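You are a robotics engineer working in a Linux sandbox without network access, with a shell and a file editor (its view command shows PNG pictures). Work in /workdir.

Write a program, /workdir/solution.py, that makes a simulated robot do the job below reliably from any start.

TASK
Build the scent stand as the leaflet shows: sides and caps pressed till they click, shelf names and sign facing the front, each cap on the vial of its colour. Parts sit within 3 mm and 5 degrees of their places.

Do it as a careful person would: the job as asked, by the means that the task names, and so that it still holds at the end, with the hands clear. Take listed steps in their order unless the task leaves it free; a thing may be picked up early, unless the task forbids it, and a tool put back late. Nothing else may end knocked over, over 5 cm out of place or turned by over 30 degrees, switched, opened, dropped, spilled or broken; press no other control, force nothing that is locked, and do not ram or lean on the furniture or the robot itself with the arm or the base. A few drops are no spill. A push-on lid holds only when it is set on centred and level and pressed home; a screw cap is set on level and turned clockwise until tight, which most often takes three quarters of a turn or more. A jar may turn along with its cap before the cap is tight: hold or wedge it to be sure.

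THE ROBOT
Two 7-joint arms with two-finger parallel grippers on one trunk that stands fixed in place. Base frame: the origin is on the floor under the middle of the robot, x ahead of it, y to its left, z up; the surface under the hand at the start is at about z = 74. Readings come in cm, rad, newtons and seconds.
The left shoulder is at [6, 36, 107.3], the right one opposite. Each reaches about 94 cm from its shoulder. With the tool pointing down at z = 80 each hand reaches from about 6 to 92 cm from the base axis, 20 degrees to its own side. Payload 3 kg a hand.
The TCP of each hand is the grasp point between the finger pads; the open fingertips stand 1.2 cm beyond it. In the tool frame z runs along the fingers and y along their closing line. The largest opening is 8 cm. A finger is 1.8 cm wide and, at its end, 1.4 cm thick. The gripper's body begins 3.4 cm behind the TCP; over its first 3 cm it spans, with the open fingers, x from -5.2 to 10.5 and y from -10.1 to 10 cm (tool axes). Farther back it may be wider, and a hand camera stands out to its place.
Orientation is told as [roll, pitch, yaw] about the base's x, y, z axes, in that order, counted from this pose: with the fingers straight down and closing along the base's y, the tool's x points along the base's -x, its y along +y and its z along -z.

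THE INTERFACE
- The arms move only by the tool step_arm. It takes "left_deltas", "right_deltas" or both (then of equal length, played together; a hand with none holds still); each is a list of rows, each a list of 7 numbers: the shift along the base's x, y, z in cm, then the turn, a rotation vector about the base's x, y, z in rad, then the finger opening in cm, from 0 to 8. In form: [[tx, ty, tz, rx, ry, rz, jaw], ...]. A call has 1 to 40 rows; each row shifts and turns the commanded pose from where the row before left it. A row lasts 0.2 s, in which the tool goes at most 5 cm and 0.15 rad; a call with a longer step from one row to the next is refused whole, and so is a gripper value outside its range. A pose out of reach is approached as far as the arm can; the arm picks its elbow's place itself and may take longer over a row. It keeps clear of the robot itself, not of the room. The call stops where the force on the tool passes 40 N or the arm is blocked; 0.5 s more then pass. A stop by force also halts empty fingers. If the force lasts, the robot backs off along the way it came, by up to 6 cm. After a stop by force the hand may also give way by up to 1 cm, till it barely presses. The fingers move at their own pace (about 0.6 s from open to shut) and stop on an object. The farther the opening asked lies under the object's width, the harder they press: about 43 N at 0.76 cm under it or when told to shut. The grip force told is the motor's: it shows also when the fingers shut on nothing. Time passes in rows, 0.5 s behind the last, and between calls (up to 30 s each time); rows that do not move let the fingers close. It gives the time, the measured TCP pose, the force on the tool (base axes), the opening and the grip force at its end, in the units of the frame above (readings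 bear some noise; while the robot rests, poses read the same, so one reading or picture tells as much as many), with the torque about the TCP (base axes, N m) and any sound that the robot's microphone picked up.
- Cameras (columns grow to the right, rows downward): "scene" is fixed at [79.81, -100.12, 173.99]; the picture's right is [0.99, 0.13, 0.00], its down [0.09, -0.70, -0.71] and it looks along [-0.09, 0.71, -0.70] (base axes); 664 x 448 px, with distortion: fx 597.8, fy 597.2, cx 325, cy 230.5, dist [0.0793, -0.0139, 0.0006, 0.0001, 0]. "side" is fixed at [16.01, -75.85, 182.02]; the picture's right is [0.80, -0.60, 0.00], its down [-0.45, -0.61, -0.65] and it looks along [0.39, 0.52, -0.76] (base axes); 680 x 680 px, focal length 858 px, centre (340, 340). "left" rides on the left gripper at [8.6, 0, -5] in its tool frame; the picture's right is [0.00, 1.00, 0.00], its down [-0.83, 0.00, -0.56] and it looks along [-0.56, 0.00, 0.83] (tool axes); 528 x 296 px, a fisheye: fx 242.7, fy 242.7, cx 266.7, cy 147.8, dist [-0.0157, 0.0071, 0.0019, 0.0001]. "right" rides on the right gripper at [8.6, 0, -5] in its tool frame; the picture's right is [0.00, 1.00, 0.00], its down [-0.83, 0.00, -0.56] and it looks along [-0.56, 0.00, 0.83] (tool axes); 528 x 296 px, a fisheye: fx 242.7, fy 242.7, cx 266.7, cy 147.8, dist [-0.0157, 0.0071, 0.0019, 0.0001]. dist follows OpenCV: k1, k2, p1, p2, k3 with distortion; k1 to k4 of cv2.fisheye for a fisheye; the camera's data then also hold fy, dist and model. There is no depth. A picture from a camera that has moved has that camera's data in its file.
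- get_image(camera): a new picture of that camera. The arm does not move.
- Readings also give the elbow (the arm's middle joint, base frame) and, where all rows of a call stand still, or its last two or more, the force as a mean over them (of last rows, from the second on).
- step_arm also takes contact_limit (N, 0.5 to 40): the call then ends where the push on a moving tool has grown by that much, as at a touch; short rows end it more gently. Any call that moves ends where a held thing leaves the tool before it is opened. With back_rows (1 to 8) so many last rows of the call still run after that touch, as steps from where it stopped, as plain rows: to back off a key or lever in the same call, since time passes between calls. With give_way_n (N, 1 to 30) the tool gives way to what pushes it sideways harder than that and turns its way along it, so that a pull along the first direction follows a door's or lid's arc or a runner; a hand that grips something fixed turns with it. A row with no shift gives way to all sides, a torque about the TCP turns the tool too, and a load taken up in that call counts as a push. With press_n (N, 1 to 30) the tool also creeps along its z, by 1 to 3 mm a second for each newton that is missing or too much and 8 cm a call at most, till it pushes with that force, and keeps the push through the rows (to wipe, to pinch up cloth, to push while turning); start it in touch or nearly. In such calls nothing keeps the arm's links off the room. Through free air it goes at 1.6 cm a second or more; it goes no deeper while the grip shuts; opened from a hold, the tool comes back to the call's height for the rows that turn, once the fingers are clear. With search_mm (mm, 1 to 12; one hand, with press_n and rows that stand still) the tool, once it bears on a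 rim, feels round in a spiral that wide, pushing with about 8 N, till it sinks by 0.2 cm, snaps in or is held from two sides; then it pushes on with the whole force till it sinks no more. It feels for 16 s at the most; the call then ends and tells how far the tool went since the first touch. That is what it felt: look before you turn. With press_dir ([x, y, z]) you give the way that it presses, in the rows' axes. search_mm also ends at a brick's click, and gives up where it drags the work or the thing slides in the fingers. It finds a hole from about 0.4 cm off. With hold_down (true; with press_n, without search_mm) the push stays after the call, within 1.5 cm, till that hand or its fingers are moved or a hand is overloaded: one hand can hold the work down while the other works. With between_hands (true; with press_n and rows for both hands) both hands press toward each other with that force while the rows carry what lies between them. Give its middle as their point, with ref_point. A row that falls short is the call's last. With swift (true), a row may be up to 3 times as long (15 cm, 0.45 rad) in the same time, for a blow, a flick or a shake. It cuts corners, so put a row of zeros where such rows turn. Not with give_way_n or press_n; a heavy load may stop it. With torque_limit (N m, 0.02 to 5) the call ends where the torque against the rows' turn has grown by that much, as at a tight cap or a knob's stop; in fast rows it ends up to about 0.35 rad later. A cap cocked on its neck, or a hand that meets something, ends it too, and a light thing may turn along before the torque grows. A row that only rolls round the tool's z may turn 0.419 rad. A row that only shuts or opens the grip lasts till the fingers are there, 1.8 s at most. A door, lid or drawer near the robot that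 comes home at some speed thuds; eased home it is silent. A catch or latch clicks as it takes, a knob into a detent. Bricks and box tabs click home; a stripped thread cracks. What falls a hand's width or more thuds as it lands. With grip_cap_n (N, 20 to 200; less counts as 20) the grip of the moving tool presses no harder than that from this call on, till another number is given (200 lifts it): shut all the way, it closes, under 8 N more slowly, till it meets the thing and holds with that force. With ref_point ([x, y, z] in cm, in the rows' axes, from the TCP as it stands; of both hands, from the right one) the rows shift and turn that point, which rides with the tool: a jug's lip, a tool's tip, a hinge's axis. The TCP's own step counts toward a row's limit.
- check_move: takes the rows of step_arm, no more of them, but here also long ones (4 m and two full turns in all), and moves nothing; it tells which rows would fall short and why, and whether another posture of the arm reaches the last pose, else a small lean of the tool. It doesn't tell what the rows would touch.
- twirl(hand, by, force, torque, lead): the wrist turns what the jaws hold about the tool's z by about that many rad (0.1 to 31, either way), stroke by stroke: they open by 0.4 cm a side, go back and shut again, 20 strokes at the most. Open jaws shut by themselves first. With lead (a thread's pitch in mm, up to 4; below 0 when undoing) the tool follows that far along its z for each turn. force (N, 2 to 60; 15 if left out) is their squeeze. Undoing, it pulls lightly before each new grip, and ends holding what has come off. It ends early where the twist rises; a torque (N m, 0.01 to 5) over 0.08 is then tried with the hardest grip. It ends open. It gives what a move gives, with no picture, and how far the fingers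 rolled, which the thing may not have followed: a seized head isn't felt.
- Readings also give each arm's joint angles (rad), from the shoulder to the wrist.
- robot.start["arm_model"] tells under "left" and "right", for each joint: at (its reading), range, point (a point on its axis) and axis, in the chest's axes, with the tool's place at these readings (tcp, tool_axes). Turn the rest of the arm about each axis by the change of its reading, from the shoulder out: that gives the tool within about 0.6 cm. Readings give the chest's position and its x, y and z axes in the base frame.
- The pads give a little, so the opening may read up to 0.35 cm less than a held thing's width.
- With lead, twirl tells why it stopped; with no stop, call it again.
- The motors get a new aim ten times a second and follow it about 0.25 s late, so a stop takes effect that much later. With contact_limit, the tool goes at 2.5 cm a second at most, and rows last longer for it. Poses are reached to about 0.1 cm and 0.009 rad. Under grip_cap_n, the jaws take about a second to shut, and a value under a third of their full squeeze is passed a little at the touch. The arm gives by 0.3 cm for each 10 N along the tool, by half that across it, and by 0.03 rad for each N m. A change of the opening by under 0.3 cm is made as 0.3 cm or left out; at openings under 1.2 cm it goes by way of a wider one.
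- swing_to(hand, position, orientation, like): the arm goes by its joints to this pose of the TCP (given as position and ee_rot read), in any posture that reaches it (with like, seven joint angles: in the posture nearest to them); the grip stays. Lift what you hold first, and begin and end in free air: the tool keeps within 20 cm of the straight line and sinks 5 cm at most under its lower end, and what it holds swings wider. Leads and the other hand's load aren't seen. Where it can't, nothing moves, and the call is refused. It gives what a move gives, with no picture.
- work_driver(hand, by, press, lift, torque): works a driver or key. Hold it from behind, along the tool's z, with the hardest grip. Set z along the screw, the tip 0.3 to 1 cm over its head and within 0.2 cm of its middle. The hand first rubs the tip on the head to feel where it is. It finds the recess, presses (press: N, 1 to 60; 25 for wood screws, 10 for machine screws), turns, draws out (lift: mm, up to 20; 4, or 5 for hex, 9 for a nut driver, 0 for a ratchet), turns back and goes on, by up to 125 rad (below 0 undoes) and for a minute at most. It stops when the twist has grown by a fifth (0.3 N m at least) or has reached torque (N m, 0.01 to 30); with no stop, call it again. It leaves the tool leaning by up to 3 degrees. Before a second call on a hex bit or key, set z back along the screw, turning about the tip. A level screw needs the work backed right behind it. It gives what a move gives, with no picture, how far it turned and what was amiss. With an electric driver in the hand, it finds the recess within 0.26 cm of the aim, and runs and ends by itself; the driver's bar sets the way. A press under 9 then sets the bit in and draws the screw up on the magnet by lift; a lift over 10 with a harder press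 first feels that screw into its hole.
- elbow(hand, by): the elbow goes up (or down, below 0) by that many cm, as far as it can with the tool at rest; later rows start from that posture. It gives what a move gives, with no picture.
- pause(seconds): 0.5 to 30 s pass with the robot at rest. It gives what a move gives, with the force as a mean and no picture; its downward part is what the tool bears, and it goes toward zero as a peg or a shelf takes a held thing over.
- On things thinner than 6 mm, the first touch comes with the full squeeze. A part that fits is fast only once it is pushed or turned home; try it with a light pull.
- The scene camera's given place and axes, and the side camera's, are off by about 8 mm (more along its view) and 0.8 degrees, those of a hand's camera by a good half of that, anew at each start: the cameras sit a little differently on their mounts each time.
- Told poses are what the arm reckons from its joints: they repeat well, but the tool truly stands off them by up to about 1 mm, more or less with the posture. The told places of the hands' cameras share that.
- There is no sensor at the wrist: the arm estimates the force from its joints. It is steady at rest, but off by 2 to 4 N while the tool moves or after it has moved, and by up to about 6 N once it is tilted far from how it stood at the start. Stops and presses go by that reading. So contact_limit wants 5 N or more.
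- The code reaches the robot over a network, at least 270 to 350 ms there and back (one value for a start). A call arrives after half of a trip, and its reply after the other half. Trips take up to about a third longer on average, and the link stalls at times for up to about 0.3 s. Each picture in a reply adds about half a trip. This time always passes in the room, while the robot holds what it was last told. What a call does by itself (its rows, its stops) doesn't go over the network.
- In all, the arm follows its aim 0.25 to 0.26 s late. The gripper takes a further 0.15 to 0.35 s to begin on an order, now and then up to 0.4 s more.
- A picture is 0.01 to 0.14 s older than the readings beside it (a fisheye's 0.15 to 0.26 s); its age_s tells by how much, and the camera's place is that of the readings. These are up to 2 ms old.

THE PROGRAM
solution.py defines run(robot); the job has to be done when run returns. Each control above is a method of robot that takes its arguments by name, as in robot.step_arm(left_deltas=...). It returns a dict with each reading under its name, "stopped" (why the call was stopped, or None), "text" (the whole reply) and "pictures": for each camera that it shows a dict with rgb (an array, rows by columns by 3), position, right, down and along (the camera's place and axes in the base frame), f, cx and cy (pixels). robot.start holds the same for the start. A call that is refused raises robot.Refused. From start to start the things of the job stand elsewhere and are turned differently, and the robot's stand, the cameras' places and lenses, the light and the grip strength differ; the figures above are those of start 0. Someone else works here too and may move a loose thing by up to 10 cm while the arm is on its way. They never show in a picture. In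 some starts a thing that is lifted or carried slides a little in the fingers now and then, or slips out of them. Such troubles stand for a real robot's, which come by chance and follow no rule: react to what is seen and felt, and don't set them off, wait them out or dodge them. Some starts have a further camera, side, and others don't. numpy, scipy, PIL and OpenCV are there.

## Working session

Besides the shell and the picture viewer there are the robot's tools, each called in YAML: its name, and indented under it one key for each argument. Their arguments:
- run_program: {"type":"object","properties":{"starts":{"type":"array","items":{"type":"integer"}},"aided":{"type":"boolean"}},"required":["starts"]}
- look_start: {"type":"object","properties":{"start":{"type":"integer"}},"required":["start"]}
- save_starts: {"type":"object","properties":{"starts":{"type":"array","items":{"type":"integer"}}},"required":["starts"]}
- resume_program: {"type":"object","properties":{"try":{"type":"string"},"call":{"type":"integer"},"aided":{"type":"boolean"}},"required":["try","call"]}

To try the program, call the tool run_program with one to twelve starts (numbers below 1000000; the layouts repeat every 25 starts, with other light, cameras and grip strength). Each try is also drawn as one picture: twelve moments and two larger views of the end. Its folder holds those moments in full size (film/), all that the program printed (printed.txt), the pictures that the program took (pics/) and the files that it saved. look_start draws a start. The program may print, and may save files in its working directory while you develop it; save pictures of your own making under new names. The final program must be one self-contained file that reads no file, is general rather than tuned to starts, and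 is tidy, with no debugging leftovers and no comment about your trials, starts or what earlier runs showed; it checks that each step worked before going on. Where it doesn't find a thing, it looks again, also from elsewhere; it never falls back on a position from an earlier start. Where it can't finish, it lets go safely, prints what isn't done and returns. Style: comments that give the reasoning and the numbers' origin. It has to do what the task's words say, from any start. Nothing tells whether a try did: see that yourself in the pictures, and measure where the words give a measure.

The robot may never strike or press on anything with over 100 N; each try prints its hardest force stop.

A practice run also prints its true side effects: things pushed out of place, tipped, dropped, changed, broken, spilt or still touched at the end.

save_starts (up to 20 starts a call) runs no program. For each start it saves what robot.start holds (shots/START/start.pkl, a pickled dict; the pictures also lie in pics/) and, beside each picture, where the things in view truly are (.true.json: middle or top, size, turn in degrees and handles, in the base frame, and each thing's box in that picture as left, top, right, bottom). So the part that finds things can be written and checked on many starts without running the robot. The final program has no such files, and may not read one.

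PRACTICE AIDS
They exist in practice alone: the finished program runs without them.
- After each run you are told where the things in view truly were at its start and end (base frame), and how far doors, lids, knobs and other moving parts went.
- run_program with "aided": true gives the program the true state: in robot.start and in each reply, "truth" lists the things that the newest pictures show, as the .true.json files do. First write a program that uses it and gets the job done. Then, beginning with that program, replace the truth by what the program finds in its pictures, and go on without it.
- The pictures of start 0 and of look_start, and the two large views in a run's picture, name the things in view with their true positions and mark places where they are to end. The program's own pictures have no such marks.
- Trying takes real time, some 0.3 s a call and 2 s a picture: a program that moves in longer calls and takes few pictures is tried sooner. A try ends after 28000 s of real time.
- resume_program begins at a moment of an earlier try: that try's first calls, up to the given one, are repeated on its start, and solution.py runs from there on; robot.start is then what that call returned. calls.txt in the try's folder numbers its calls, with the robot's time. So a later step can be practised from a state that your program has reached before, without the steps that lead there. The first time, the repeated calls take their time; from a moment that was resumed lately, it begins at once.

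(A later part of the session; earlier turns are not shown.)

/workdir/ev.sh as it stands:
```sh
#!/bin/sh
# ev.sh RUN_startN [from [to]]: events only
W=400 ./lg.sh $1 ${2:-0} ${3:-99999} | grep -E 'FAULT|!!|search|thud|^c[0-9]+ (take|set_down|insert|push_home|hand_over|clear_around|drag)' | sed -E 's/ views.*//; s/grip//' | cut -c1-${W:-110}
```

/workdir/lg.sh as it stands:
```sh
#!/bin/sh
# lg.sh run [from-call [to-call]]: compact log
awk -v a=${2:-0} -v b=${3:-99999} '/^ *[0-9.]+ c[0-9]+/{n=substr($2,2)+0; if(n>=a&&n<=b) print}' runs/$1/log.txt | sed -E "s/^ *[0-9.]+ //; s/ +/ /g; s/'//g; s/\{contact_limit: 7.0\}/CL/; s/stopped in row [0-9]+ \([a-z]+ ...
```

```bash
cd /workdir && cat src/60_planner.py
```

```text
# ---------------------------------------------------------------------------
# Planning: which hand takes a part how, and the way there
# ---------------------------------------------------------------------------

class Relief:
    """The height of the highest thing over each spot.  What clears it can also come straight down."""

    STEP = 0.2
    TILE = lattice((-0.3, -0.3, 0), (0.3, 0.3, 0), 1)  # fills the space between skin samples

    def __init__(self, room, things):
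        size = np.round((AREA[1] - AREA[0]) / self.STEP).astype(int) + 1
        heights = np.zeros(size, np.float32)
        solids = []
        for thing in things:
            if np.abs(thing.pose[2, :3]).max() > 0.99:
                solids += [apply(thing.pose, corners) for corners in thing.shape.hulls]
            else:  # it slopes
                solids += list(apply(thing.pose, thing.shape.skin)[:, None] + self.TILE)
        for solid in sorted(solids, key=lambda solid: solid[:, 2].max()):
            outline = np.round((solid[:, :2] - AREA[0]) / self.STEP).astype(np.int32)[:, ::-1]
            cv2.fillConvexPoly(heights, cv2.convexHull(outline), float(solid[:, 2].max()))
        clutter = cv2.resize(np.float32(room.clutter), tuple(size[::-1]), interpolation=cv2.INTER_NEAREST)
        self.grown = {0: np.maximum(heights, clutter * (clutter > TABLE))}

    def cells(self, points):
        cells = np.clip(((points[..., :2] - AREA[0]) / self.STEP + 0.5).astype(int), 0, np.array(self.grown[0].shape) - 1)
        return cells[..., 0], cells[..., 1]

    def shortfall(self, points, margin):
        """How far each set of points must rise to keep `margin` beside things and half of it above them."""
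        if margin not in self.grown:
            width = 2 * int(np.ceil(margin / self.STEP - 0.3)) + 1
            disc = cv2.getStructuringElement(cv2.MORPH_ELLIPSE, (width, width))
            self.grown[margin] = cv2.dilate(self.grown[0], disc) + margin / 2
        return (self.grown[margin][self.cells(points)] - points[..., 2]).max(axis=-1)

    def room_for(self, points, margins):
        """For each set of points, the share of the margins that it keeps."""
        kept = np.ones(len(points), bool)
        share = np.zeros(len(points))
        for margin in margins:
            kept[kept] = self.shortfall(points[kept], margin) < 0
            share += kept / len(margins)
        return share

    def distance_to(self, height):
        """For each spot, how far it is from anything that reaches above a height."""
        return ndimage.distance_transform_edt(self.grown[0] <= height) * self.STEP


# For each arm and grip: the best tool pose; its score, which is the tightest of its margins, below 0 if there
# is no such pose and 1 if all are ample; and its merit, which also tells ample ones apart.
Stances = namedtuple('Stances', 'tools scores merits')
# An arm takes a part with a grip at the tool pose `pick` and brings the tool to `place`, and so the part to
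# `goal`.  If there is a `second` grip, the other hand takes it over there.
Plan = namedtuple('Plan', 'score arm grip pick place goal second', defaults=(None, None))


class Planner:
    FINGER_MARGINS = (0.15, 0.35, 0.55)       # the fingers' shape is known well,
    BODY_MARGINS = (0.2, 0.4, 0.6, 1.0, 1.6)  # the body's and the forearm's less so
    TRAVEL_MARGIN = 3.0
    TRAVEL_FLOOR = TABLE + VIAL_HEIGHT + 1  # clears a vial that someone has moved into the way
    STEEPEST = 56  # degrees from the vertical; beyond it the gripper's body meets the table
    STAGE = np.array([[30, -40], [70, 40]])  # where parts may be set down: both hands reach most of it
    MEETING = np.array([50, 0, 115])         # where parts change hands: a gripper's width above the finished stand

    def __init__(self, arms, room, shunned):
        self.arms, self.room, self.shunned = arms, room, shunned

    def mishaps(self, tools):
        """For each tool pose, how often something went wrong within 3 cm and 30 degrees of it, at any height."""
        return sum(((np.linalg.norm((tools - shunned)[..., :2, 3], axis=-1) < 3)
                    & (np.linalg.norm((tools - shunned)[..., :3, :3], axis=(-2, -1)) < 0.7) for shunned in self.shunned), 0)

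    def stances(self, thing, others, grips):
        spins = np.array([pose(axes=about('z', spin)) for spin in (range(0, 360, 15) if thing.round else [0])])
        tools = thing.pose @ spins @ np.array([grip.tool for grip in grips])[:, None]
        tilt = tilt_of(-tools[..., :3, 2])
        # The fingers close level, as far as the part lets them: a round one always does, to within half a spin.
        worth = (tilt < self.STEEPEST) & (np.abs(tools[..., 2, 1]) < (0.13 if thing.round else 0.63))
        eases, rooms = np.full((2, len(self.arms), *worth.shape), -1.0)
        for ease, arm in zip(eases, self.arms):
            ease[worth] = np.minimum(arm.ease(tools[worth]), arm.ease(tools[worth] + pose(5 * UP, np.zeros((3, 3)))))
        worth &= eases.max(axis=0) > 0
        openings = np.array([grip.opening for grip in grips])[:, None]
        around, with_thing = Relief(self.room, others), Relief(self.room, others + [thing])
        for opening in np.unique(openings[worth.any(axis=1)]):
            these = worth & (openings == opening)
            fingers, body = carried(tools[these], finger_points(opening)), carried(tools[these], BODY_POINTS)
            share = np.minimum(around.room_for(fingers, self.FINGER_MARGINS), with_thing.room_for(body, self.BODY_MARGINS))
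            rooms[:, these] = share * (fingers[..., 2].min(axis=1) > TABLE + 0.17) * (body[..., 2].min(axis=1) > TABLE + 0.3)
        for room, ease, arm in zip(rooms, eases, self.arms):
            these = (room > 0) & (ease > 0)
            forearm = arm.forearm_points(tools[these], arm.SWAY)
            share = with_thing.room_for(forearm, self.BODY_MARGINS) * (forearm[..., 2].min(axis=1) > TABLE + 1)
            room[these] = np.minimum(room[these], share)
        scores = np.minimum(np.minimum(eases, 1), rooms)
        merits = np.where(scores > 0, scores + 0.1 * np.minimum(eases, 2) + 0.1 * rooms - 0.3 * (tilt / 60) ** 2, -np.inf)
        merits -= 0.6 * self.mishaps(tools)  # what is in the way there may be unknown, so another stance is tried first
        best = (*np.indices(merits.shape[:2]), merits.argmax(axis=2))
        return Stances(tools[best[1:]], scores[best], merits[best])

    def join(self, grips, picks, places, goal):
        """The best plan in which one arm keeps one grip from pick to place, or None."""
        scores = np.minimum(picks.scores, places.scores)
        if scores.max(initial=0) <= 0:
            return None
        merits = scores + picks.merits + places.merits - [2 * grip.flaw for grip in grips]
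        best = np.unravel_index(merits.argmax(), merits.shape)
        return Plan(scores[best], self.arms[best[0]], grips[best[1]], picks.tools[best], places.tools[best], goal)

    def homeward(self, thing, others):
        """A function that gives the best plan from any pose of a thing to its home; only firm grips will do."""
        grips = [grip for grip in grips_for(thing.at(thing.home)) if grip.flaw < 0.8]
        places = self.stances(thing.at(thing.home), others, grips)
        if places.scores.max() <= 0:
            return lambda start: None
        grips, places = self.feasible(grips, places)
        return lambda start: self.join(grips, self.stances(thing.at(start), others, grips), places, thing.home)

    @staticmethod
    def feasible(grips, stances):
        kept = np.flatnonzero(stances.scores.max(axis=0) > 0)
        return [grips[k] for k in kept], Stances(*(values[:, kept] for values in stances))

    def picks(self, thing, others):
        """The grips with which a thing can be taken where it is, and their stances."""
        grips = grips_for(thing)
        return self.feasible(grips, self.stances(thing, others, grips))

    def holding(self, arm):
        """The same for a thing that an arm holds already.  The fingertips may touch down just before it does."""
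        scores = np.array([[1 if other is arm else -np.inf] for other in self.arms])
        return [arm.grip._replace(tool=backed(inverse(arm.hold), 0.3))], Stances(np.array([[arm.aim]] * 2), scores, scores)

    def staging(self, thing, others, grips, picks, then, axes=None):
        """The best plan to set a thing down on a free spot; or None.

        It stands upright and can go home from there, among the things that will be there `then`.
        If it is to rest as in `axes` instead, it need only be possible to take it again.
        """
        def retaking(spot):
            stances = self.stances(thing.at(spot), then, grips)
            return self.join(grips, stances, stances, spot)

        rest = resting(thing.shape, np.eye(3) if axes is None else axes)
        if not any(tilt_of(-rest[:3, :3] @ grip.tool[:3, 2]) < self.STEEPEST or thing.round for grip in grips):
            return None
        relief = Relief(self.room, others + then + [thing])
        yaws = [0] if thing.round and rest[2, 2] > 0.9 else range(0, 360, 45)
        spots = np.array([pose(spot, about('z', yaw)) @ rest for spot in plane(self.STAGE, 0, 2.5).reshape(-1, 3) for yaw in yaws])
        feet = carried(spots, thing.shape.skin[::7])
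        free, open_air = (relief.distance_to(height)[relief.cells(feet)].min(axis=1) for height in (TABLE, TABLE + 5))
        inland = self.room.from_edge(feet).min(axis=1)
        fits = (free > 2) & (inland > 4)
        # Roomy spots first; then those from which it can't topple off the table, in front of the robot and near its home.
        cost = (np.linalg.norm(spots[:, :2, 3] - (thing.home[:2, 3] + (40, 0)) / 2, axis=1) / 4 - np.minimum(free, 5)
                - np.minimum(open_air, 12) / 2 - np.minimum(inland, 2 * thing.shape.high[2]) / 2)
        onward = self.homeward(thing, then) if axes is None else retaking
        best = None
        for count, spot in enumerate(spots[fits][np.argsort(cost[fits])][:200:3]):
            legs = [self.join(grips, picks, self.stances(thing.at(spot), others, grips), spot)]
            legs += [onward(spot)] if legs[0] else []
            if all(legs) and (best is None or min(leg.score for leg in legs) > best.score):
                best = legs[0]._replace(score=min(leg.score for leg in legs))
            if best and best.score > 0.75 - 0.02 * count:  # the longer the search, the less is asked
                break
        return best

    def dragging(self, thing, others):
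        """A plan that slides a thing, by up to 9 cm, to where it can be taken best; or None."""
        def access(place):
            return self.picks(thing.at(place), others)[1].merits.max(initial=0)

        drags, relief, options = drags_for(thing), Relief(self.room, others), []
        picks = self.stances(thing, others, drags)
        points, margin = apply(thing.pose, thing.shape.skin), 0.4
        if relief.shortfall(points, margin) > 0:  # it touches something already
            points, margin = core_of(thing), 0
        for heading in range(0, 360, 30):
            shifts = spaced(0.5, 9, 0.5)[:, None] * about('z', heading)[:, 0]
            way = points + shifts[:, None]
            free = np.minimum.accumulate((relief.shortfall(way, margin) < 0) & (self.room.from_edge(way).min(axis=1) > 2))
            for shift in shifts[free][::-6]:
                goal = shifted(thing.pose, shift)
                plan = self.join(drags, picks, self.stances(thing.at(goal), others, drags), goal)
                options += [(access(goal) + min(plan.score, 0.5) - 0.5 - 0.01 * np.linalg.norm(shift), plan)] if plan else []
        merit, plan = best_of(options)
        return plan if merit > access(thing.pose) else None

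    def over_open_table(self, arm, things):
        """A tool pose, pointing down, over the spot within an arm's reach that is farthest from everything."""
        relief, spots = Relief(self.room, things), plane(self.STAGE, TABLE + 10, 2.5).reshape(-1, 3)
        tools = np.array([pose(spot, FINGERS_DOWN) for spot in spots])
        usable = (arm.ease(tools) > 0.5) * (self.room.from_edge(spots) > 10)
        return tools[np.argmax(usable * relief.distance_to(TABLE)[relief.cells(spots)])]

    def hand_over(self, thing, grips, picks):
        """The best plan to pass a thing to the other hand so that this can stand it upright; or None."""
        if not grips:
            return None
        upright = resting(thing.shape, np.eye(3))
        seconds = [grip._replace(tool=pose(axes=about('z', spin)) @ grip.tool) for grip in plain_grips(thing.shape)
                   if tilt_of(-grip.tool[:3, 2]) < 41 and abs(grip.tool[2, 1]) < 0.1
                   and apply(upright @ grip.tool, finger_points(grip.opening))[:, 2].min() > TABLE + 0.2
                   and apply(upright @ grip.tool, BODY_POINTS)[:, 2].min() > TABLE + 1
                   for spin in (range(0, 360, 15) if thing.round else [0])]
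        firsts = np.argwhere(picks.scores > 0)
        tools = inverse(thing.pose) @ picks.tools[tuple(firsts.T)]
        facing = -tools[:, :3, 2] @ np.array([grip.tool[:3, 2] for grip in seconds]).T
        merits = ((picks.merits[tuple(firsts.T)] - [grips[k].flaw for k in firsts[:, 1]])[:, None]
                  - [grip.flaw + (tilt_of(-grip.tool[:3, 2]) / 60) ** 2 for grip in seconds] + np.minimum(facing, 0.6))
        pairs = np.argwhere(facing > 0.15)  # hands less than 100 degrees apart bring the forearms too near
        # Neighbouring pairs fail alike, so chance spreads the trials, the better pairs tending to come first.
        order = np.argsort(-merits[tuple(pairs.T)] - np.random.default_rng(0).gumbel(0, 0.12, len(pairs)))
        for first, second in pairs[order[:1500]]:
            (arm, index), grip = firsts[first], seconds[second]
            hands = (tools[first], grips[index]), (grip.tool, grip)
            if all(self.apart(*one, other[1], [backed(other[0], by) for by in (0, 2, 5, 10)]) for one, other in (hands, hands[::-1])):
                goal = self.meeting(thing, self.arms[::1 - 2 * arm], hands)
                if goal is not None:
                    return Plan(picks.scores[arm, index], self.arms[arm], grips[index], picks.tools[arm, index],
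                                goal @ tools[first], goal, grip)
        return None

    @staticmethod
    def apart(tool, grip, other_grip, other_tools):
        """Whether an open gripper, at each of `other_tools`, keeps clear of one that is shut with `grip` at `tool`."""
        frames = inverse(tool) @ np.array(other_tools)
        # Both arms are good to 0.1 cm; the bodies' shapes are known less well than the fingers'.
        for points, margin in ((finger_points(other_grip.opening), 0.3), (BODY_POINTS, 1.0)):
            points = carried(frames, points)
            if any(box_distance(points, *box).min() < max(margin, least)
                   for boxes, least in ((finger_boxes(grip.width), 0), (BODY_BOXES, 0.7)) for box in boxes):
                return False
        return True

    def meeting(self, thing, arms, hands):
        """The pose in which two arms best hold a thing between them, each coming from its own side; or None."""
        goals = np.tile(np.eye(4), (1500, 1, 1))
        goals[:, :3, :3] = Rotation.random(len(goals), 0).as_matrix()
        goals[:, :3, 3] = self.MEETING - goals[:, :3, :3] @ thing.shape.middle
        merits = np.min([np.minimum(arm.ease(goals @ tool), -3 * arm.sign * (goals @ tool)[:, 1, 2] - 1)
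                         for arm, (tool, _) in zip(arms, hands)], axis=0)
        for goal in goals[np.argsort(-merits)[:min(6, np.sum(merits > 0.4))]]:
            ways = [arm.way_out(goal @ tool) for arm, (tool, _) in zip(arms, hands)]
            if all(arm.ease(way).min() > 0.3 and self.apart(goal @ other[0], other[1], own[1], way)
                   for arm, way, own, other in zip(arms, ways, hands, hands[::-1])):
                return goal
        return None

    @staticmethod
    def bulk(arm, tools, load=np.zeros((0, 3)), opening=8.0):
        """Points of gripper, load and forearm, for each of an array of tool poses on the way."""
        return np.hstack([carried(tools, np.vstack([BODY_POINTS, finger_points(opening), load])),
                          arm.forearm_points(tools, arm.STRAY)])

    def route(self, arm, goal, things, load):
        """Waypoints that take the tool over everything to `goal`, or to as near above it as is clear.

        Where a leaning tool would straighten the wrist on the way, it is carried pointing down.
        """
        relief, at, routes = Relief(self.room, things), arm.way(arm.aim, goal)[0], []
        for fractions in ((), (0.5,), (0.2, 0.8)):
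            stops = [pose(tool[:3, 3], turn(swing_between(tool[:3, 2], -UP)) @ tool[:3, :3]) for tool in map(at, fractions)]
            waypoints, ease = [arm.aim], 0
            for stop in stops + [goal]:
                corners, tools = self.leg(arm, waypoints[-1], stop, relief, load)
                waypoints, ease = waypoints + corners, min(ease, arm.ease(tools).min())
            if ease > -0.1:
                return waypoints
            routes.append((ease - 0.1 * len(stops), waypoints))
        return max(routes, key=lambda route: route[0])[1]

    def leg(self, arm, start, end, relief, load):
        """The corners of a taut string over all that is in the way, and the poses along it."""
        tools = np.array(list(map(arm.way(start, end)[0], np.linspace(0, 1, 41))))
        points = self.bulk(arm, tools, load, arm.jaw)
        rise = np.maximum(relief.shortfall(points, self.TRAVEL_MARGIN), self.TRAVEL_FLOOR - points[..., 2].min(axis=1))
        heights = tools[:, 2, 3] + np.maximum(rise, 0)
        corners = [0]
        while corners[-1] < len(tools) - 1:
            rest = heights[corners[-1] + 1:] - heights[corners[-1]]
            slopes = rest / np.arange(1, len(rest) + 1)
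            corners.append(corners[-1] + 1 + np.flatnonzero(slopes > slopes.max() - 0.03)[-1])
        tools[:, 2, 3] = np.interp(range(len(tools)), corners, heights[corners])
        return list(tools[corners]), tools

    def viewpoint(self, points, things, arms, distances, normal, unlike):
        """The arm and tool pose that see some points best: near, unhidden, and face on to `normal`; or None.

        The view is kept apart from the earlier views in `unlike`.
        """
        middle, relief = points.mean(axis=0), Relief(self.room, things)
        best = 0, None
        for arm in arms:
            tools = np.array([arm.looking(middle - distance * tool_axes(heading, lean) @ arm.sight, heading, lean)
                              for heading in range(0, 360, 20) for lean in (-25, -10, 5, 20) for distance in distances])
            tools = tools[(arm.ease(tools) > 0.5) & (self.mishaps(tools) < 2)]
            bulk = self.bulk(arm, tools)
            for tool in tools[(relief.shortfall(bulk, self.TRAVEL_MARGIN) < 0) & (bulk[..., 2].min(axis=1) > self.TRAVEL_FLOOR)]:
                eye = apply(tool, arm.told_mount[:3, 3])
                merit = (1 if normal is None else unit(eye - middle) @ normal) / np.linalg.norm(eye - middle)
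                for view in unlike:
                    merit *= min(1, np.linalg.norm(turn_between(view.tool, tool)) / 1.8 + 0.05)
                if merit > best[0]:
                    merit *= 0.05 + 0.95 * unhidden(eye, points, things).mean() ** 2
                    best = max(best, (merit, (arm, tool)), key=lambda option: option[0])
        return best[1]
```

```bash
cd /workdir && cat src/50_arm.py src/70_scene.py
```

```text
# ---------------------------------------------------------------------------
# The arms
# ---------------------------------------------------------------------------

class Trouble(Exception):
    """A step did not work; the message says how."""


class Link:
    """The robot, with its latest readings."""

    def __init__(self, robot):
        self.robot = robot
        self.readings = robot.start
        self.clicks = 0  # how many replies have told of one

    def call(self, control, **arguments):
        try:
            self.readings = getattr(self.robot, control)(**arguments)
        except self.robot.Refused as refusal:
            raise Trouble(f'the robot refused a move ({refusal})')
        self.clicks += any(line.startswith('heard') and 'snap' in line for line in self.readings['text'].splitlines())
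        return self.readings


# The distance from shoulder to wrist (cm); the tool's roll on the last joint (rad); how far the tool is bent
# under the forearm (0 to 1); and the forearm's frame: at the wrist, x along it, y along the wrist's hinge.
Posture = namedtuple('Posture', 'span roll crook forearm')


class Arm:
    """One arm: what it can reach, and straight moves of its tool."""

    ROW_SHIFT, ROW_TURN = 4.5, 0.14  # per row; the robot allows 5 cm and 0.15 rad
    ROWS = 40                        # per call
    STRAY, SWAY = 1.1, 0.25          # rad; how far aside the elbow may get on a long way, and once it was lifted
    TOUCH = 7.0                      # N; the force estimate is off by up to 4 N while the arm moves

    def __init__(self, link, side):
        self.link, self.side = link, side
        self.sign = 1 if side == 'left' else -1
        # High above the table and beyond the other hand's reach.  Nearer the trunk the upper arm would lean
        # back, and coming forward from there the shoulder may wind up against its stop.
        self.parking = pose((58, 68 * self.sign, 112), tool_axes(0))
        self.aim, self.jaw = self.pose, 8.0  # as last commanded
        self.load = self.hold = self.grip = None  # what the hand holds, its pose in the tool frame, and the Grip
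        self.strained = False                # whether a push has left the commanded pose off the tool's
        start = link.robot.start
        picture = start['pictures'][side]
        axes = Rotation.from_matrix(np.c_[picture['right'], picture['down'], picture['along']]).as_matrix()
        self.told_mount = inverse(self.pose) @ pose(picture['position'], axes)
        self.sight = unit(self.told_mount[:3, 2] - 0.1 * self.told_mount[:3, 1])  # a little away from the fingers
        self.mount = np.eye(4)  # where the camera truly sits, seen from its told place
        model = start['arm_model'][side]
        points, axes = np.array(model['point']), np.array(model['axis'])
        self.usual_joints = model['at']
        self.shoulder = points[0] + start['chest position']
        self.upper = np.linalg.norm(points[3] - points[0])
        self.fore = np.linalg.norm(points[4] - points[3])
        # The forearm's roll axis passes the elbow at an angle.
        self.fore_skew = np.arccos(abs(unit(points[4] - points[3]) @ axes[4]))
        told = np.array(model['tool_axes'])
        hand = told @ (np.array(model['tcp']) - points[4])  # from the wrist to the TCP, in tool axes
        self.hand_length, self.hand_offset = hand[2], np.hypot(*hand[:2])
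        # The roll is the angle, about the tool's z, from the wrist's offset to the tool's -x.
        roll = np.arctan2(hand[1], -hand[0])
        sense = np.sign(axes[6] @ told[2])
        self.roll_range = np.sort(roll + sense * (np.array(model['range'][6]) - model['at'][6]))

    def reading(self, name):
        return self.link.readings[f'{self.side}_{name}']

    @property
    def pose(self):
        return pose(self.reading('position'), Rotation.from_euler('xyz', self.reading('ee_rot')).as_matrix() @ FINGERS_DOWN)

    def posture(self, poses, swivel=0.0):
        """The posture for each of an array of tool poses, with the elbow up, or swung aside by `swivel` (rad)."""
        x, y, z, tcp = (poses[..., :3, k] for k in range(4))
        along, crooks = unit(tcp - self.shoulder) - 0.3 * UP, []
        for _ in range(6):  # the wrist's place and the forearm's direction depend on each other
            offset = unit(along - z * (along * z).sum(axis=-1, keepdims=True))
            wrist = tcp - self.hand_length * z - self.hand_offset * offset
            span = np.linalg.norm(wrist - self.shoulder, axis=-1, keepdims=True)
            outward = (wrist - self.shoulder) / span
            upward = unit(UP - outward * outward[..., 2:])
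            upward = upward * np.cos(swivel) + np.cross(upward, outward) * np.sin(swivel)
            droop = np.arccos(np.clip((span ** 2 + self.fore ** 2 - self.upper ** 2) / (2 * span * self.fore), -1, 1))
            along = outward * np.cos(droop + self.fore_skew) - upward * np.sin(droop + self.fore_skew)
            beside = np.cross(upward, outward)
            crooks.append((z * np.cross(beside, along)).sum(axis=-1) + 0.4 * np.abs((z * beside).sum(axis=-1)))
        crook = np.minimum(*crooks[-2:])  # near a straight wrist the two never settle, but flip to and fro
        roll = np.arctan2((offset * y).sum(axis=-1), -(offset * x).sum(axis=-1))
        middle = self.roll_range.mean()
        roll = middle + (roll - middle + np.pi) % (2 * np.pi) - np.pi
        hinge, forearm = unit(np.cross(along, z)), poses.copy()
        forearm[..., :3, :] = np.stack([along, hinge, np.cross(along, hinge), wrist], axis=-1)
        return Posture(span[..., 0], roll, crook, forearm)

    def forearm_points(self, poses, swivel):
        """Points of the forearm for each of an array of tool poses, with the elbow up and to either side."""
        return np.hstack([carried(self.posture(poses, aside).forearm, FOREARM_POINTS) for aside in (-swivel, 0, swivel)])

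    def ease(self, poses):
        """How well each tool pose is within the arm's range: below 0 it is not, from 1 on with ease."""
        posture = self.posture(poses)
        to_stop = np.minimum(posture.roll - self.roll_range[0], self.roll_range[1] - posture.roll)
        to_other = np.min([np.linalg.norm((own - other * np.array([1, -1, 1]))[..., :2], axis=-1)
                           for own in (poses[..., :3, 3], posture.forearm[..., :3, 3])
                           for other in (self.shoulder, self.parking[:3, 3])], axis=0)
        return np.min([(self.upper + self.fore - posture.span - 0.6) / 3,  # a stretched arm is neither accurate nor fast
                       (posture.span - 27) / 8,                            # nor can it fold up further
                       (to_stop - 0.1) / 0.3,
                       (to_other - 27) / 3,                                # two half grippers, and the robot's own margin
                       (posture.crook - 0.2) / 0.2], axis=0)               # a wrist that gets straight flips over

    def way(self, start, end):
        """Poses along the straight way between two, as a function of the fraction gone, and the turn on it.

        The tool rolls the way round that keeps the last joint off its stops.
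        """
        swing = swing_between(start[:3, 2], end[:3, 2])
        rest = (turn(swing) @ start[:3, :3]).T @ end[:3, :3]
        spin = np.arctan2(rest[1, 0], rest[0, 0])

        def at(fraction):
            axes = turn(swing * fraction) @ start[:3, :3] @ turn(UP * spin * fraction)
            return pose(start[:3, 3] + fraction * (end[:3, 3] - start[:3, 3]), axes)

        rolls = self.posture(np.array([at(fraction) for fraction in np.linspace(0, 1, 9)])).roll
        spin += rolls[-1] - np.unwrap(rolls)[-1]
        return at, np.hypot(np.linalg.norm(swing), spin)

    def rows_to(self, waypoints, pace):
        """Rows that take the commanded pose through the waypoints, easing in and out."""
        legs, start = [], self.aim
        for end in waypoints:
            at, angle = self.way(start, end)
            length = np.linalg.norm(end[:3, 3] - start[:3, 3])
            if length > 0.02 or angle > 0.001:
                legs.append((at, max(length / (pace * self.ROW_SHIFT), angle / self.ROW_TURN)))
                start = end
        poses = [self.aim]
        for at, length in legs:
            count = int(np.ceil(length)) + (length > 2)
            weights = np.ones(count)
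            if length > 2:
                weights[[0, -1]] = 0.5
            poses += [at(fraction) for fraction in np.cumsum(weights) / weights.sum()]
        return [[*(end[:3, 3] - start[:3, 3]), *turn_between(start, end), self.jaw]
                for start, end in zip(poses, poses[1:])], poses[1:]

    def step(self, rows, **options):
        rows = [[float(value) for value in row] for row in rows]
        reply = self.link.call('step_arm', **{self.side + '_deltas': rows}, **options)
        if reply['stopped']:
            self.aim = self.pose
        return reply

    def go(self, *waypoints, pace=1.0, **options):
        """Move through the waypoints; return why the robot stopped short, or None."""
        rows, poses = self.rows_to(waypoints, pace)
        for first in range(0, len(rows), self.ROWS):
            stopped = self.step(rows[first:first + self.ROWS], **options)['stopped']
            if stopped:
                return stopped
            self.aim = poses[min(first + self.ROWS, len(rows)) - 1]
            # Out of reach is no stop to the robot.  A light touch bends the arm by less than this.
            if np.linalg.norm(self.pose[:3, 3] - self.aim[:3, 3]) > 0.8 or np.linalg.norm(turn_between(self.aim, self.pose)) > 0.07:
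                self.aim, self.strained = self.pose, True
                return 'fell short'
        return None

    def feel(self, goal):
        """Move till the tool touches something.  At 1.3 cm/s the jolt of a hard touch stays well under 40 N."""
        self.go(goal, pace=0.06, contact_limit=self.TOUCH)

    def take_bearings(self):
        """In free air the tool is where it was told to be, so its reading corrects what the rows have summed up.

        A single reading is off by the 0.1 cm and 0.009 rad to which poses are reached: it counts by half.
        """
        shift, swing = self.pose[:3, 3] - self.aim[:3, 3], turn_between(self.aim, self.pose)
        share = 0.5 if np.linalg.norm(shift) < 0.2 and np.linalg.norm(swing) < 0.015 else 1
        self.aim = pose(self.aim[:3, 3] + share * shift, turn(share * swing) @ self.aim[:3, :3])

    def check_load(self, stopped=False):
        """Fingers that shut further than the pads give have lost their load, or caught it where it is thinner."""
        if stopped:  # they may not have had the time yet
            self.set_jaw(0)
        if self.reading('opening') < self.grip.width - 0.8:
            thing, self.grip = self.load, self.grip._replace(width=self.set_jaw(0))
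            if self.grip.width > 0.4:
                raise Trouble(f'the {thing.name} has shifted in the fingers')
            self.load = None
            raise Trouble(f'the {thing.name} slipped out of the fingers')

    def set_jaw(self, *openings):
        """Bring the fingers to each opening in turn, and give the one that they come to."""
        self.jaw = openings[-1]
        self.step([[0] * 6 + [opening] for opening in openings])
        return self.reading('opening')

    def press(self, force, rows, shift=np.zeros(3), **options):
        """Push straight down with a force (N) for some rows, in which the tool may shift."""
        self.strained = True
        self.step([[*(shift / rows), 0, 0, 0, self.jaw]] * rows, press_n=force, press_dir=[0, 0, -1], **options)

    def swing(self, goal, like):
        """Go by the joints, in the posture nearest to the joint angles `like`."""
        angles = Rotation.from_matrix(goal[:3, :3] @ FINGERS_DOWN).as_euler('xyz')
        stopped = self.link.call('swing_to', hand=self.side, position=goal[:3, 3].tolist(),
                                 orientation=angles.tolist(), like=list(like))['stopped']
        self.aim, self.strained = self.pose if stopped else goal, False

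    def relax(self):
        """A push leaves the commanded pose up to 2 cm beyond the tool's: command the pose that it has."""
        if self.strained:
            self.swing(shifted(self.pose, 0.1 * UP), self.reading('joint angles'))

    def lift_elbow(self):
        """Rows leave the elbow wherever the joints have least to do, but the plans count on it being up."""
        beside = unit(np.cross(UP, self.posture(self.aim).forearm[:3, 3] - self.shoulder))
        if abs((self.reading('elbow') - self.shoulder) @ beside) > 5:  # cm; at a usual span, this is the SWAY
            with suppress(Trouble):
                self.link.call('elbow', hand=self.side, by=self.upper)

    def way_out(self, tool):
        """Poses that draw the tool away from the other hand: back, and then off to its own side."""
        return np.array([shifted(backed(tool, 10), (0, self.sign * aside, 0)) for aside in (0, 5, 10, 15, 20)])

    def looking(self, eye, heading, lean):
        """The tool pose that puts the hand camera at `eye`."""
        axes = tool_axes(heading, lean)
        return pose(eye - axes @ self.told_mount[:3, 3], axes)


# ---------------------------------------------------------------------------
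# Keeping track of the scene
# ---------------------------------------------------------------------------

def area_around(point, reach):
    return np.clip(point[:2] + [[-reach], [reach]], *AREA)


class Scene:
    """The things on the table, and the moves that the arms make to look at them."""

    # Camera place, heading and lean for the left hand; the right hand's are their mirror images.
    # Together they see all of AREA from above, and its middle from four sides.
    SURVEY = (((50, 22, 118), 0, -22), ((40, 2, 104), 10, 8), ((64, -6, 106), 75, -8),
              ((62, 42, 108), -70, -2), ((80, 12, 112), -165, -12))
    # Qualities of a pose: worth a nearer look; better than any wrong thing gets; as good as a plain view gives.
    LIKELY, FOUND, SURE = 0.15, 0.3, 0.55
    NEAR_SLACK = (0.4, 0.4, 0.08, 0.002, 0.002, 0.03)  # told tool heights are off by up to 0.1 cm
    NEAR_REACHES = (12, 7, 4, 3)

    def __init__(self, robot):
        self.link = Link(robot)
        self.arms = [Arm(self.link, side) for side in ('right', 'left')]
        self.board, self.parts = make_kit()
        self.rack = Thing('rack', rack_shape())
        self.room = self.planner = None
        self.shunned = []  # tool poses at which, or on the way to which, something went wrong

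    def things(self, *without):
        return [thing for thing in [self.board, self.rack] + self.parts if thing.pose is not None and thing not in without]

    def when_due(self, part):
        """The other things as they will stand when a part's turn comes."""
        earlier = self.parts[:self.parts.index(part)]
        return self.things(part, *earlier) + [thing.at(thing.home) for thing in earlier]

    @property
    def stand(self):
        return [thing for thing in self.things() if thing.mounted]

    @property
    def loads(self):
        return [arm.load for arm in self.arms]

    @property
    def slots(self):
        """The poses of a side in the rack."""
        return [] if self.rack.pose is None else [self.rack.pose @ pose((x, 0, RACK_HEIGHT)) for x in RACK_SLOTS]

    def other(self, arm):
        return self.arms[arm is self.arms[0]]

    def move(self, arm, *waypoints, **options):
        """Move the tool and what it holds; any stop on the way is trouble."""
        stopped = arm.go(*waypoints, **options)
        arm.take_bearings()
        if arm.load:
            arm.load.pose = arm.aim @ arm.hold
            arm.check_load(stopped)
        if stopped:
            self.shunned.append(waypoints[-1])
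            raise Trouble(f'the {arm.side} arm {stopped}')

    def fly(self, arm, goal):
        """Go over everything to `goal`, or to as near above it as is clear."""
        load = np.zeros((0, 3))
        if arm.load:  # it may slide down in the fingers unnoticed
            load = np.vstack([apply(shifted(arm.hold, sag * UP), arm.load.shape.skin) for sag in (0, 1.5)])
        if self.planner:
            waypoints = self.planner.route(arm, goal, self.things(*self.loads), load)
        else:  # nothing is known of the table yet: keep well above it
            waypoints = [shifted(arm.aim, max(0, 106 - arm.aim[2, 3]) * UP), goal]
        self.move(arm, *waypoints, pace=0.7 if arm.load else 1)

    def park(self, arm):
        if np.linalg.norm(arm.aim[:3, 3] - arm.parking[:3, 3]) > 1:
            self.fly(arm, arm.parking)

    def travel(self, arm, goal):
        """Fly, once the other arm has made way."""
        self.park(self.other(arm))
        self.fly(arm, goal)

    def look(self, arm):
        picture = self.link.robot.get_image(camera=arm.side)['pictures'][arm.side]
        return View(arm, picture, arm.pose, arm.reading('opening'))

    def look_from(self, arm, tool):
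        arm.jaw = 8.0
        self.travel(arm, tool)
        return self.look(arm)

    def look_at(self, points, distances, count, arms=None, normal=None, unlike=()):
        """Up to `count` views of some points, from different sides."""
        views, arms = [], [arm for arm in arms or self.arms if not arm.load]
        for _ in range(count):
            viewpoint = self.planner.viewpoint(points, self.things(), arms, distances, normal, [*unlike, *views])
            views += [self.look_from(*viewpoint)] if viewpoint else []
        return views

    def overview(self):
        """Views of the whole table."""
        return [self.look_from(arm, arm.looking(np.multiply(eye, (1, arm.sign, 1)), heading * arm.sign, lean))
                for arm in self.arms if not arm.load for eye, heading, lean in self.SURVEY]

    def find(self, thing, views, area=AREA):
        """Search the views for a thing that stands upright; give the quality.  One that is not found has no pose."""
        found, where = best_of(search(thing, views, self.room, self.things(thing), area, pose(TABLE * UP)))
        thing.pose = where if found > self.FOUND else None
        return found * (found > self.FOUND)

    def find_rack(self, views, area=AREA):
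        """While both sides stand in the rack, the three are found more surely together."""
        sides, loaded = self.parts[:2], Thing('rack', rack_shape(loaded=True))
        if all(side.pose is None for side in sides) and self.find(loaded, views, area):
            self.rack.pose = loaded.pose
            # The side next to the board is taken first, so that it is out of the way of the other.
            for side, place in zip(sides, sorted(self.slots, key=lambda place: place[1, 3])):
                side.pose = place
        else:
            self.find(self.rack, views, area)

    def survey(self):
        """Find the whole kit, and learn how the hand cameras sit on their mounts."""
        views = self.overview()
        self.room = Room(views)
        # The large flat parts come first: the cameras' first correction rests on them.  Those that are
        # not sure yet are searched for again with the corrected cameras.
        planks = [self.board] + [part for part in self.parts if part.kind == 'shelf']
        unsure = [thing for thing in planks if self.find(thing, views) < self.SURE]
        self.calibrate(views)
        for thing in unsure:
            self.find(thing, views)
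        self.find_rack(views)
        for part in self.parts:
            if part.pose is None:
                self.find(part, views)
        self.calibrate(views)
        self.room.carve(views, self.things())
        self.planner = Planner(self.arms, self.room, self.shunned)
        for thing in [self.board] + self.parts:
            if thing.pose is None:
                self.seek(thing, views)
        # Near views from all sides tell a camera's offset from that of the things it sees.
        near = [view for arm in self.arms for view in self.look_at(self.board.middle[None] + UP, (20, 24), 3, [arm])]
        self.calibrate(views + near)
        for thing in self.things():
            if not thing.round:
                self.tell_faces(thing, views + near, 'z')
        self.calibrate(views + near)
        self.room.carve(near, self.things())

    def calibrate(self, views):
        bodies = [Body([thing], ON_TABLE) for thing in self.things()]
        fit(views, bodies, self.things(), (8, 6, 4, 3, 2.5), calibrate=True)

    def tell_faces(self, thing, views, axes):
        """Most parts have the same outline when turned over about one of `axes`: marks and pockets tell the true way."""
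        if not thing.shape.mark:
            return
        ways, more = [thing.at(way) for way in flips(thing, axes)], []
        normal, ink, blank, _ = thing.shape.mark
        # In doubt, a part is taken to be the right way up.
        odds = [edge_evidence(way, views, self.things(thing)) + 0.5 * way.pose[2, 2] if 'x' in axes else 0 for way in ways]
        for attempt in range(5):
            evidence = np.add(odds, [mark_evidence(way, views + more, self.things()) for way in ways])
            order = np.argsort(-evidence, kind='stable')
            if evidence[order[0]] - evidence[order[1]] > 1.5 or attempt == 4:
                break
            way = ways[order[attempt % 2]]
            more += self.look_at(apply(way.pose, np.vstack([ink, blank])[::5]), (20, 25, 31), 1,
                                 normal=way.pose[:3, :3] @ normal, unlike=more[:-1])
        thing.pose = ways[order[0]].pose

    def seek(self, thing, views, last=None):
        """Find a thing, however it lies: in these views around its `last` pose, else in new ones of the whole table."""
        hints = [] if last is None else [last] + [thing.home] * bool(thing.bearers)
        if thing.kind == 'side':
            hints += [slot @ pose(axes=about('z', yaw)) for slot in self.slots for yaw in (0, 180)]
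        others, reach = self.things(thing), thing.shape.radius
        for everywhere in (False, True):
            views = views + self.overview() if everywhere else views
            area = AREA if everywhere or last is None else area_around(apply(last, thing.shape.middle), 22)
            finds, tried = search_fallen(thing, views, self.room, others, area, hints), []
            for found, where in sorted(finds, key=lambda find: -find[0]):
                middle = thing.at(where).middle
                if found < self.LIKELY or len(tried) == 3:
                    break
                if any(np.linalg.norm(middle - other) < 2 + reach / 2 for other in tried):
                    continue
                tried.append(middle)
                thing.pose = where  # from afar, other things of its colour may look like it
                near = self.look_at(apply(where, thing.shape.skin[::9]), (20 + reach, 26 + reach), 3)
                found, where = best_of(search_fallen(thing, (views + near)[-5:], self.room, others,
                                                     area_around(middle, reach + 4), [where]))
                thing.pose = where if found > self.FOUND else None
                if found > self.FOUND:
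                    return self.tell_faces(thing, views + near, 'xyz')
        raise Trouble(f'the {thing.name} is not to be found')

    def refit(self, things, views):
        """Let the views correct where things that move as one stand; tell whether they are there at all."""
        body, before = Body(things, self.NEAR_SLACK), [thing.pose for thing in things]
        fit(views, [body], self.things(), self.NEAR_REACHES)
        # What is there meets two thirds of its edges or more, what is not meets a fifth by chance.
        there = body.support > 0.5 and body.weakest > 0.3
        for thing, old in zip(things, before):
            thing.pose = thing.pose if there else old
        return there

    def is_there(self, thing, views):
        """False if the views show a thing's place without it; an empty place has a quality of up to 0.2."""
        return (shown_share(thing, views, self.things()) < 0.1
                or quality(thing.at(thing.pose), views, self.things(thing), np.repeat([0.1, 0.02], 3), (3, 2.5)) > 0.25)

    def follow_stand(self, views):
        """Correct where the stand is.  If it was moved, its uppermost plank shows where to; it does not turn round."""
        if self.refit(self.stand, views):
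            return
        top = [thing for thing in self.stand if thing.kind in ('board', 'shelf')][-1]
        area = area_around(top.middle, 25)
        found, where = best_of(search(top, views, self.room, self.things(*self.stand), area, top.pose))
        if found > self.LIKELY:
            motion = max((way @ inverse(top.pose) for way in flips(top.at(where), 'z')), key=lambda motion: motion[0, 0])
            for thing in self.stand:
                thing.pose = motion @ thing.pose
        if not self.refit(self.stand, views):
            raise Trouble('the stand is not to be found')

    def review(self, centre, lost=()):
        """Look at a place from four sides, check all that should be there, and seek what is not, or is `lost`."""
        last = {thing: thing.pose for thing in lost}
        for thing in last:
            thing.pose = None
        views = self.look_at(np.r_[centre[:2], TABLE + 3] + lattice((-8, -8, 0), (8, 8, 0), 4), (32, 38), 4)
        near = [thing for thing in self.things(*self.loads) if np.linalg.norm((thing.middle - centre)[:2]) < 22]
        if self.board in near:
            self.follow_stand(views)
        for thing in reversed(near):
            # Board and sides were checked as one.  A capped vial shows little of itself, but its cap shows well.
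            vouched = [self.board] + [part.bearers[0] if part.round else part for part in self.stand if part.clicks]
            if thing not in vouched and not self.is_there(thing, views):
                last[thing], thing.pose, thing.mounted = thing.pose, None, False
        if self.rack in last:  # first, as sides may stand in it; it is only an obstacle, so not worth a longer search
            self.find_rack(views, area_around(last.pop(self.rack)[:3, 3], 22))
        for thing, old in last.items():
            if thing.pose is None:
                self.seek(thing, views, old)
        self.room.carve(views, self.things())
```

```bash
cd /workdir && cat exp/stuck.py && ./ev.sh 032_start115 300 | cut -c1-220 | tail -40 && ls runs/032_start115 | head -30
```

```text
from exp.runs import *
def job_at(run,n):
    """a Job with the beliefs at look n"""
    arms,V,D=load_run(run); v=V[n]; kit,things=kit_at(v)
    j=Job.__new__(Job); j.arms=[arms['right'],arms['left']]; j.board=kit['board']; j.rack=kit['rack']; j.parts=[t for k,t in kit.items() if k not in('board','rack')]
    j.room=Room([x for k,x in V.items() if k<23]); j.room.clutter=D['clutter']; j.planner=Planner(j.arms,j.room,[]); return j,kit,V
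def hl(T): return 'h%.0f l%.0f'%(heading_of(np.cross(T[:3,1],UP)),np.degrees(np.arcsin(np.clip(-T[2,0],-1,1))))
def show(p): return p and '%s %.2f %s > %s grip%s goal%s'%(p.arm.side,p.score,hl(p.pick),hl(p.place),p.grip.tool[:3,3].round(1),p.goal[:3,3].round())
if __name__=='__main__':
    j,kit,V=job_at(sys.argv[1],int(sys.argv[2]))
    for name in sys.argv[3:]:
        t=kit[name]
        if t.pose is None: t.pose=[v for k,v in V.items() if k<int(sys.argv[2]) and name in v.L['poses']][-1].L['poses'][name]
    for name in sys.argv[3:]:
        t=kit[name]; others=j.things(t); grips,st=j.planner.picks(t,others); print(name,t.middle.round(1),t.pose[:3,:3].round(2).tolist(),len(grips))
        for k in np.argsort(-st.scores.max(axis=0))[:5] if grips else []: a=st.scores[:,k].argmax(); print('  ',j.arms[a].side,'%.2f'%st.scores[a,k],hl(st.tools[a,k]),grips[k].tool[:3,3].round(1),st.tools[a,k][:3,3].round(1))
        print('  as it lies',show(j.planner.staging(t,others,grips,st,others,t.pose[:3,:3])) if grips else None)
        p,f=j.best_plan(t); print('  best',show(p),f.__name__)
        j.carry_out=lambda part,plan,f: print('  aside',show(plan),plan.goal[2,:3].round(1)); t0=time.time(); j.set_aside(t); j.drag=lambda part,plan: print('  drag',show(plan),(plan.goal-part.pose)[:2,3].round(1)); print('  clear_around:'); j.clear_around(t); print('  %.0fs'%(time.time()-t0))
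c305 !! insert the brown shelf slipped out of the fingers
c317 search brown shelf .78 [60.0 21.8 74.9] up[0 0 1.0]
c324 search brown shelf .84 [59.9 21.9 74.9] up[0 0 1.0]
c324 take brown shelf right .91 h173 l-15 > h92 l-15 [-.2 0 1.6][62 -3 78]
c333 insert right .91 h173 l-15 > h92 l-15 [-.2 0 1.6][62 -3 78]
c342 take pink shelf right .80 h92 l0 > h92 l-0 [0 .0 1.5][67 -3 81]
c349 insert right .80 h92 l0 > h92 l-0 [0 .0 1.5][67 -3 81]
c358 take cream shelf left .80 h-86 l-0 > h0 l-0 [-8.1 0 2.2][48 2 74]
c367 set_down left .80 h-86 l-0 > h0 l-0 [-8.1 0 2.2][48 2 74]
c368 FAULT cream shelf .22 [68.6 11.6 85.7]
c369 l [60.47 11.41 86.83] F [-.3 -.2 .4] open 6.82 heard: thud
c372 !! set_down the cream shelf slipped out of the fingers
c383 search cream shelf .34 [68.7 11.9 76.4] up[0 -1.0 0]
c391 search cream shelf .43 [68.7 11.9 76.4] up[0 1.0 0]
c391 clear_around cream shelf
c391 !! clear_around no hand can get at the cream shelf
c402 search cream shelf .37 [68.7 11.9 76.4] up[0 -1.0 0]
c409 search cream shelf .49 [68.7 11.9 76.4] up[0 -1.0 0]
c409 clear_around cream shelf
c409 !! clear_around no hand can get at the cream shelf
c420 search cream shelf .37 [68.7 11.9 76.4] up[0 -1.0 0]
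c428 search cream shelf .40 [68.6 11.9 76.4] up[0 -1.0 0]
c428 clear_around cream shelf
c428 !! clear_around no hand can get at the cream shelf
c439 search cream shelf .38 [68.7 11.9 76.4] up[0 -1.0 0]
c447 search cream shelf .38 [68.7 11.9 76.4] up[0 1.0 0]
c447 clear_around cream shelf
c447 !! clear_around no hand can get at the cream shelf
c458 search cream shelf .36 [68.7 11.9 76.4] up[0 -1.0 0]
c466 search cream shelf .43 [68.7 11.9 76.3] up[0 -1.0 0]
c466 clear_around cream shelf
c466 !! clear_around no hand can get at the cream shelf
c477 search cream shelf .37 [68.6 11.9 76.4] up[0 -1.0 0]
c485 search cream shelf .39 [68.6 11.9 76.4] up[0 -1.0 0]
c485 clear_around cream shelf
c485 !! clear_around no hand can get at the cream shelf
c496 search cream shelf .37 [68.7 12.0 76.4] up[0 -1.0 0]
c504 search cream shelf .48 [68.6 11.9 76.4] up[0 -1.0 0]
c504 clear_around cream shelf
c504 !! clear_around no hand can get at the cream shelf
calls.txt
ck117.pkl
ck149.pkl
ck181.pkl
ck199.pkl
ck206.pkl
ck237.pkl
ck274.pkl
ck292.pkl
ck324.pkl
ck342.pkl
ck358.pkl
ck391.pkl
ck409.pkl
ck428.pkl
ck447.pkl
ck466.pkl
ck485.pkl
ck504.pkl
film
film.png
fit039.jpg
fit060.jpg
fit068.jpg
fit074.jpg
fit103.jpg
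fit105.jpg
fit117.jpg
fit120.jpg
fit151.jpg
```

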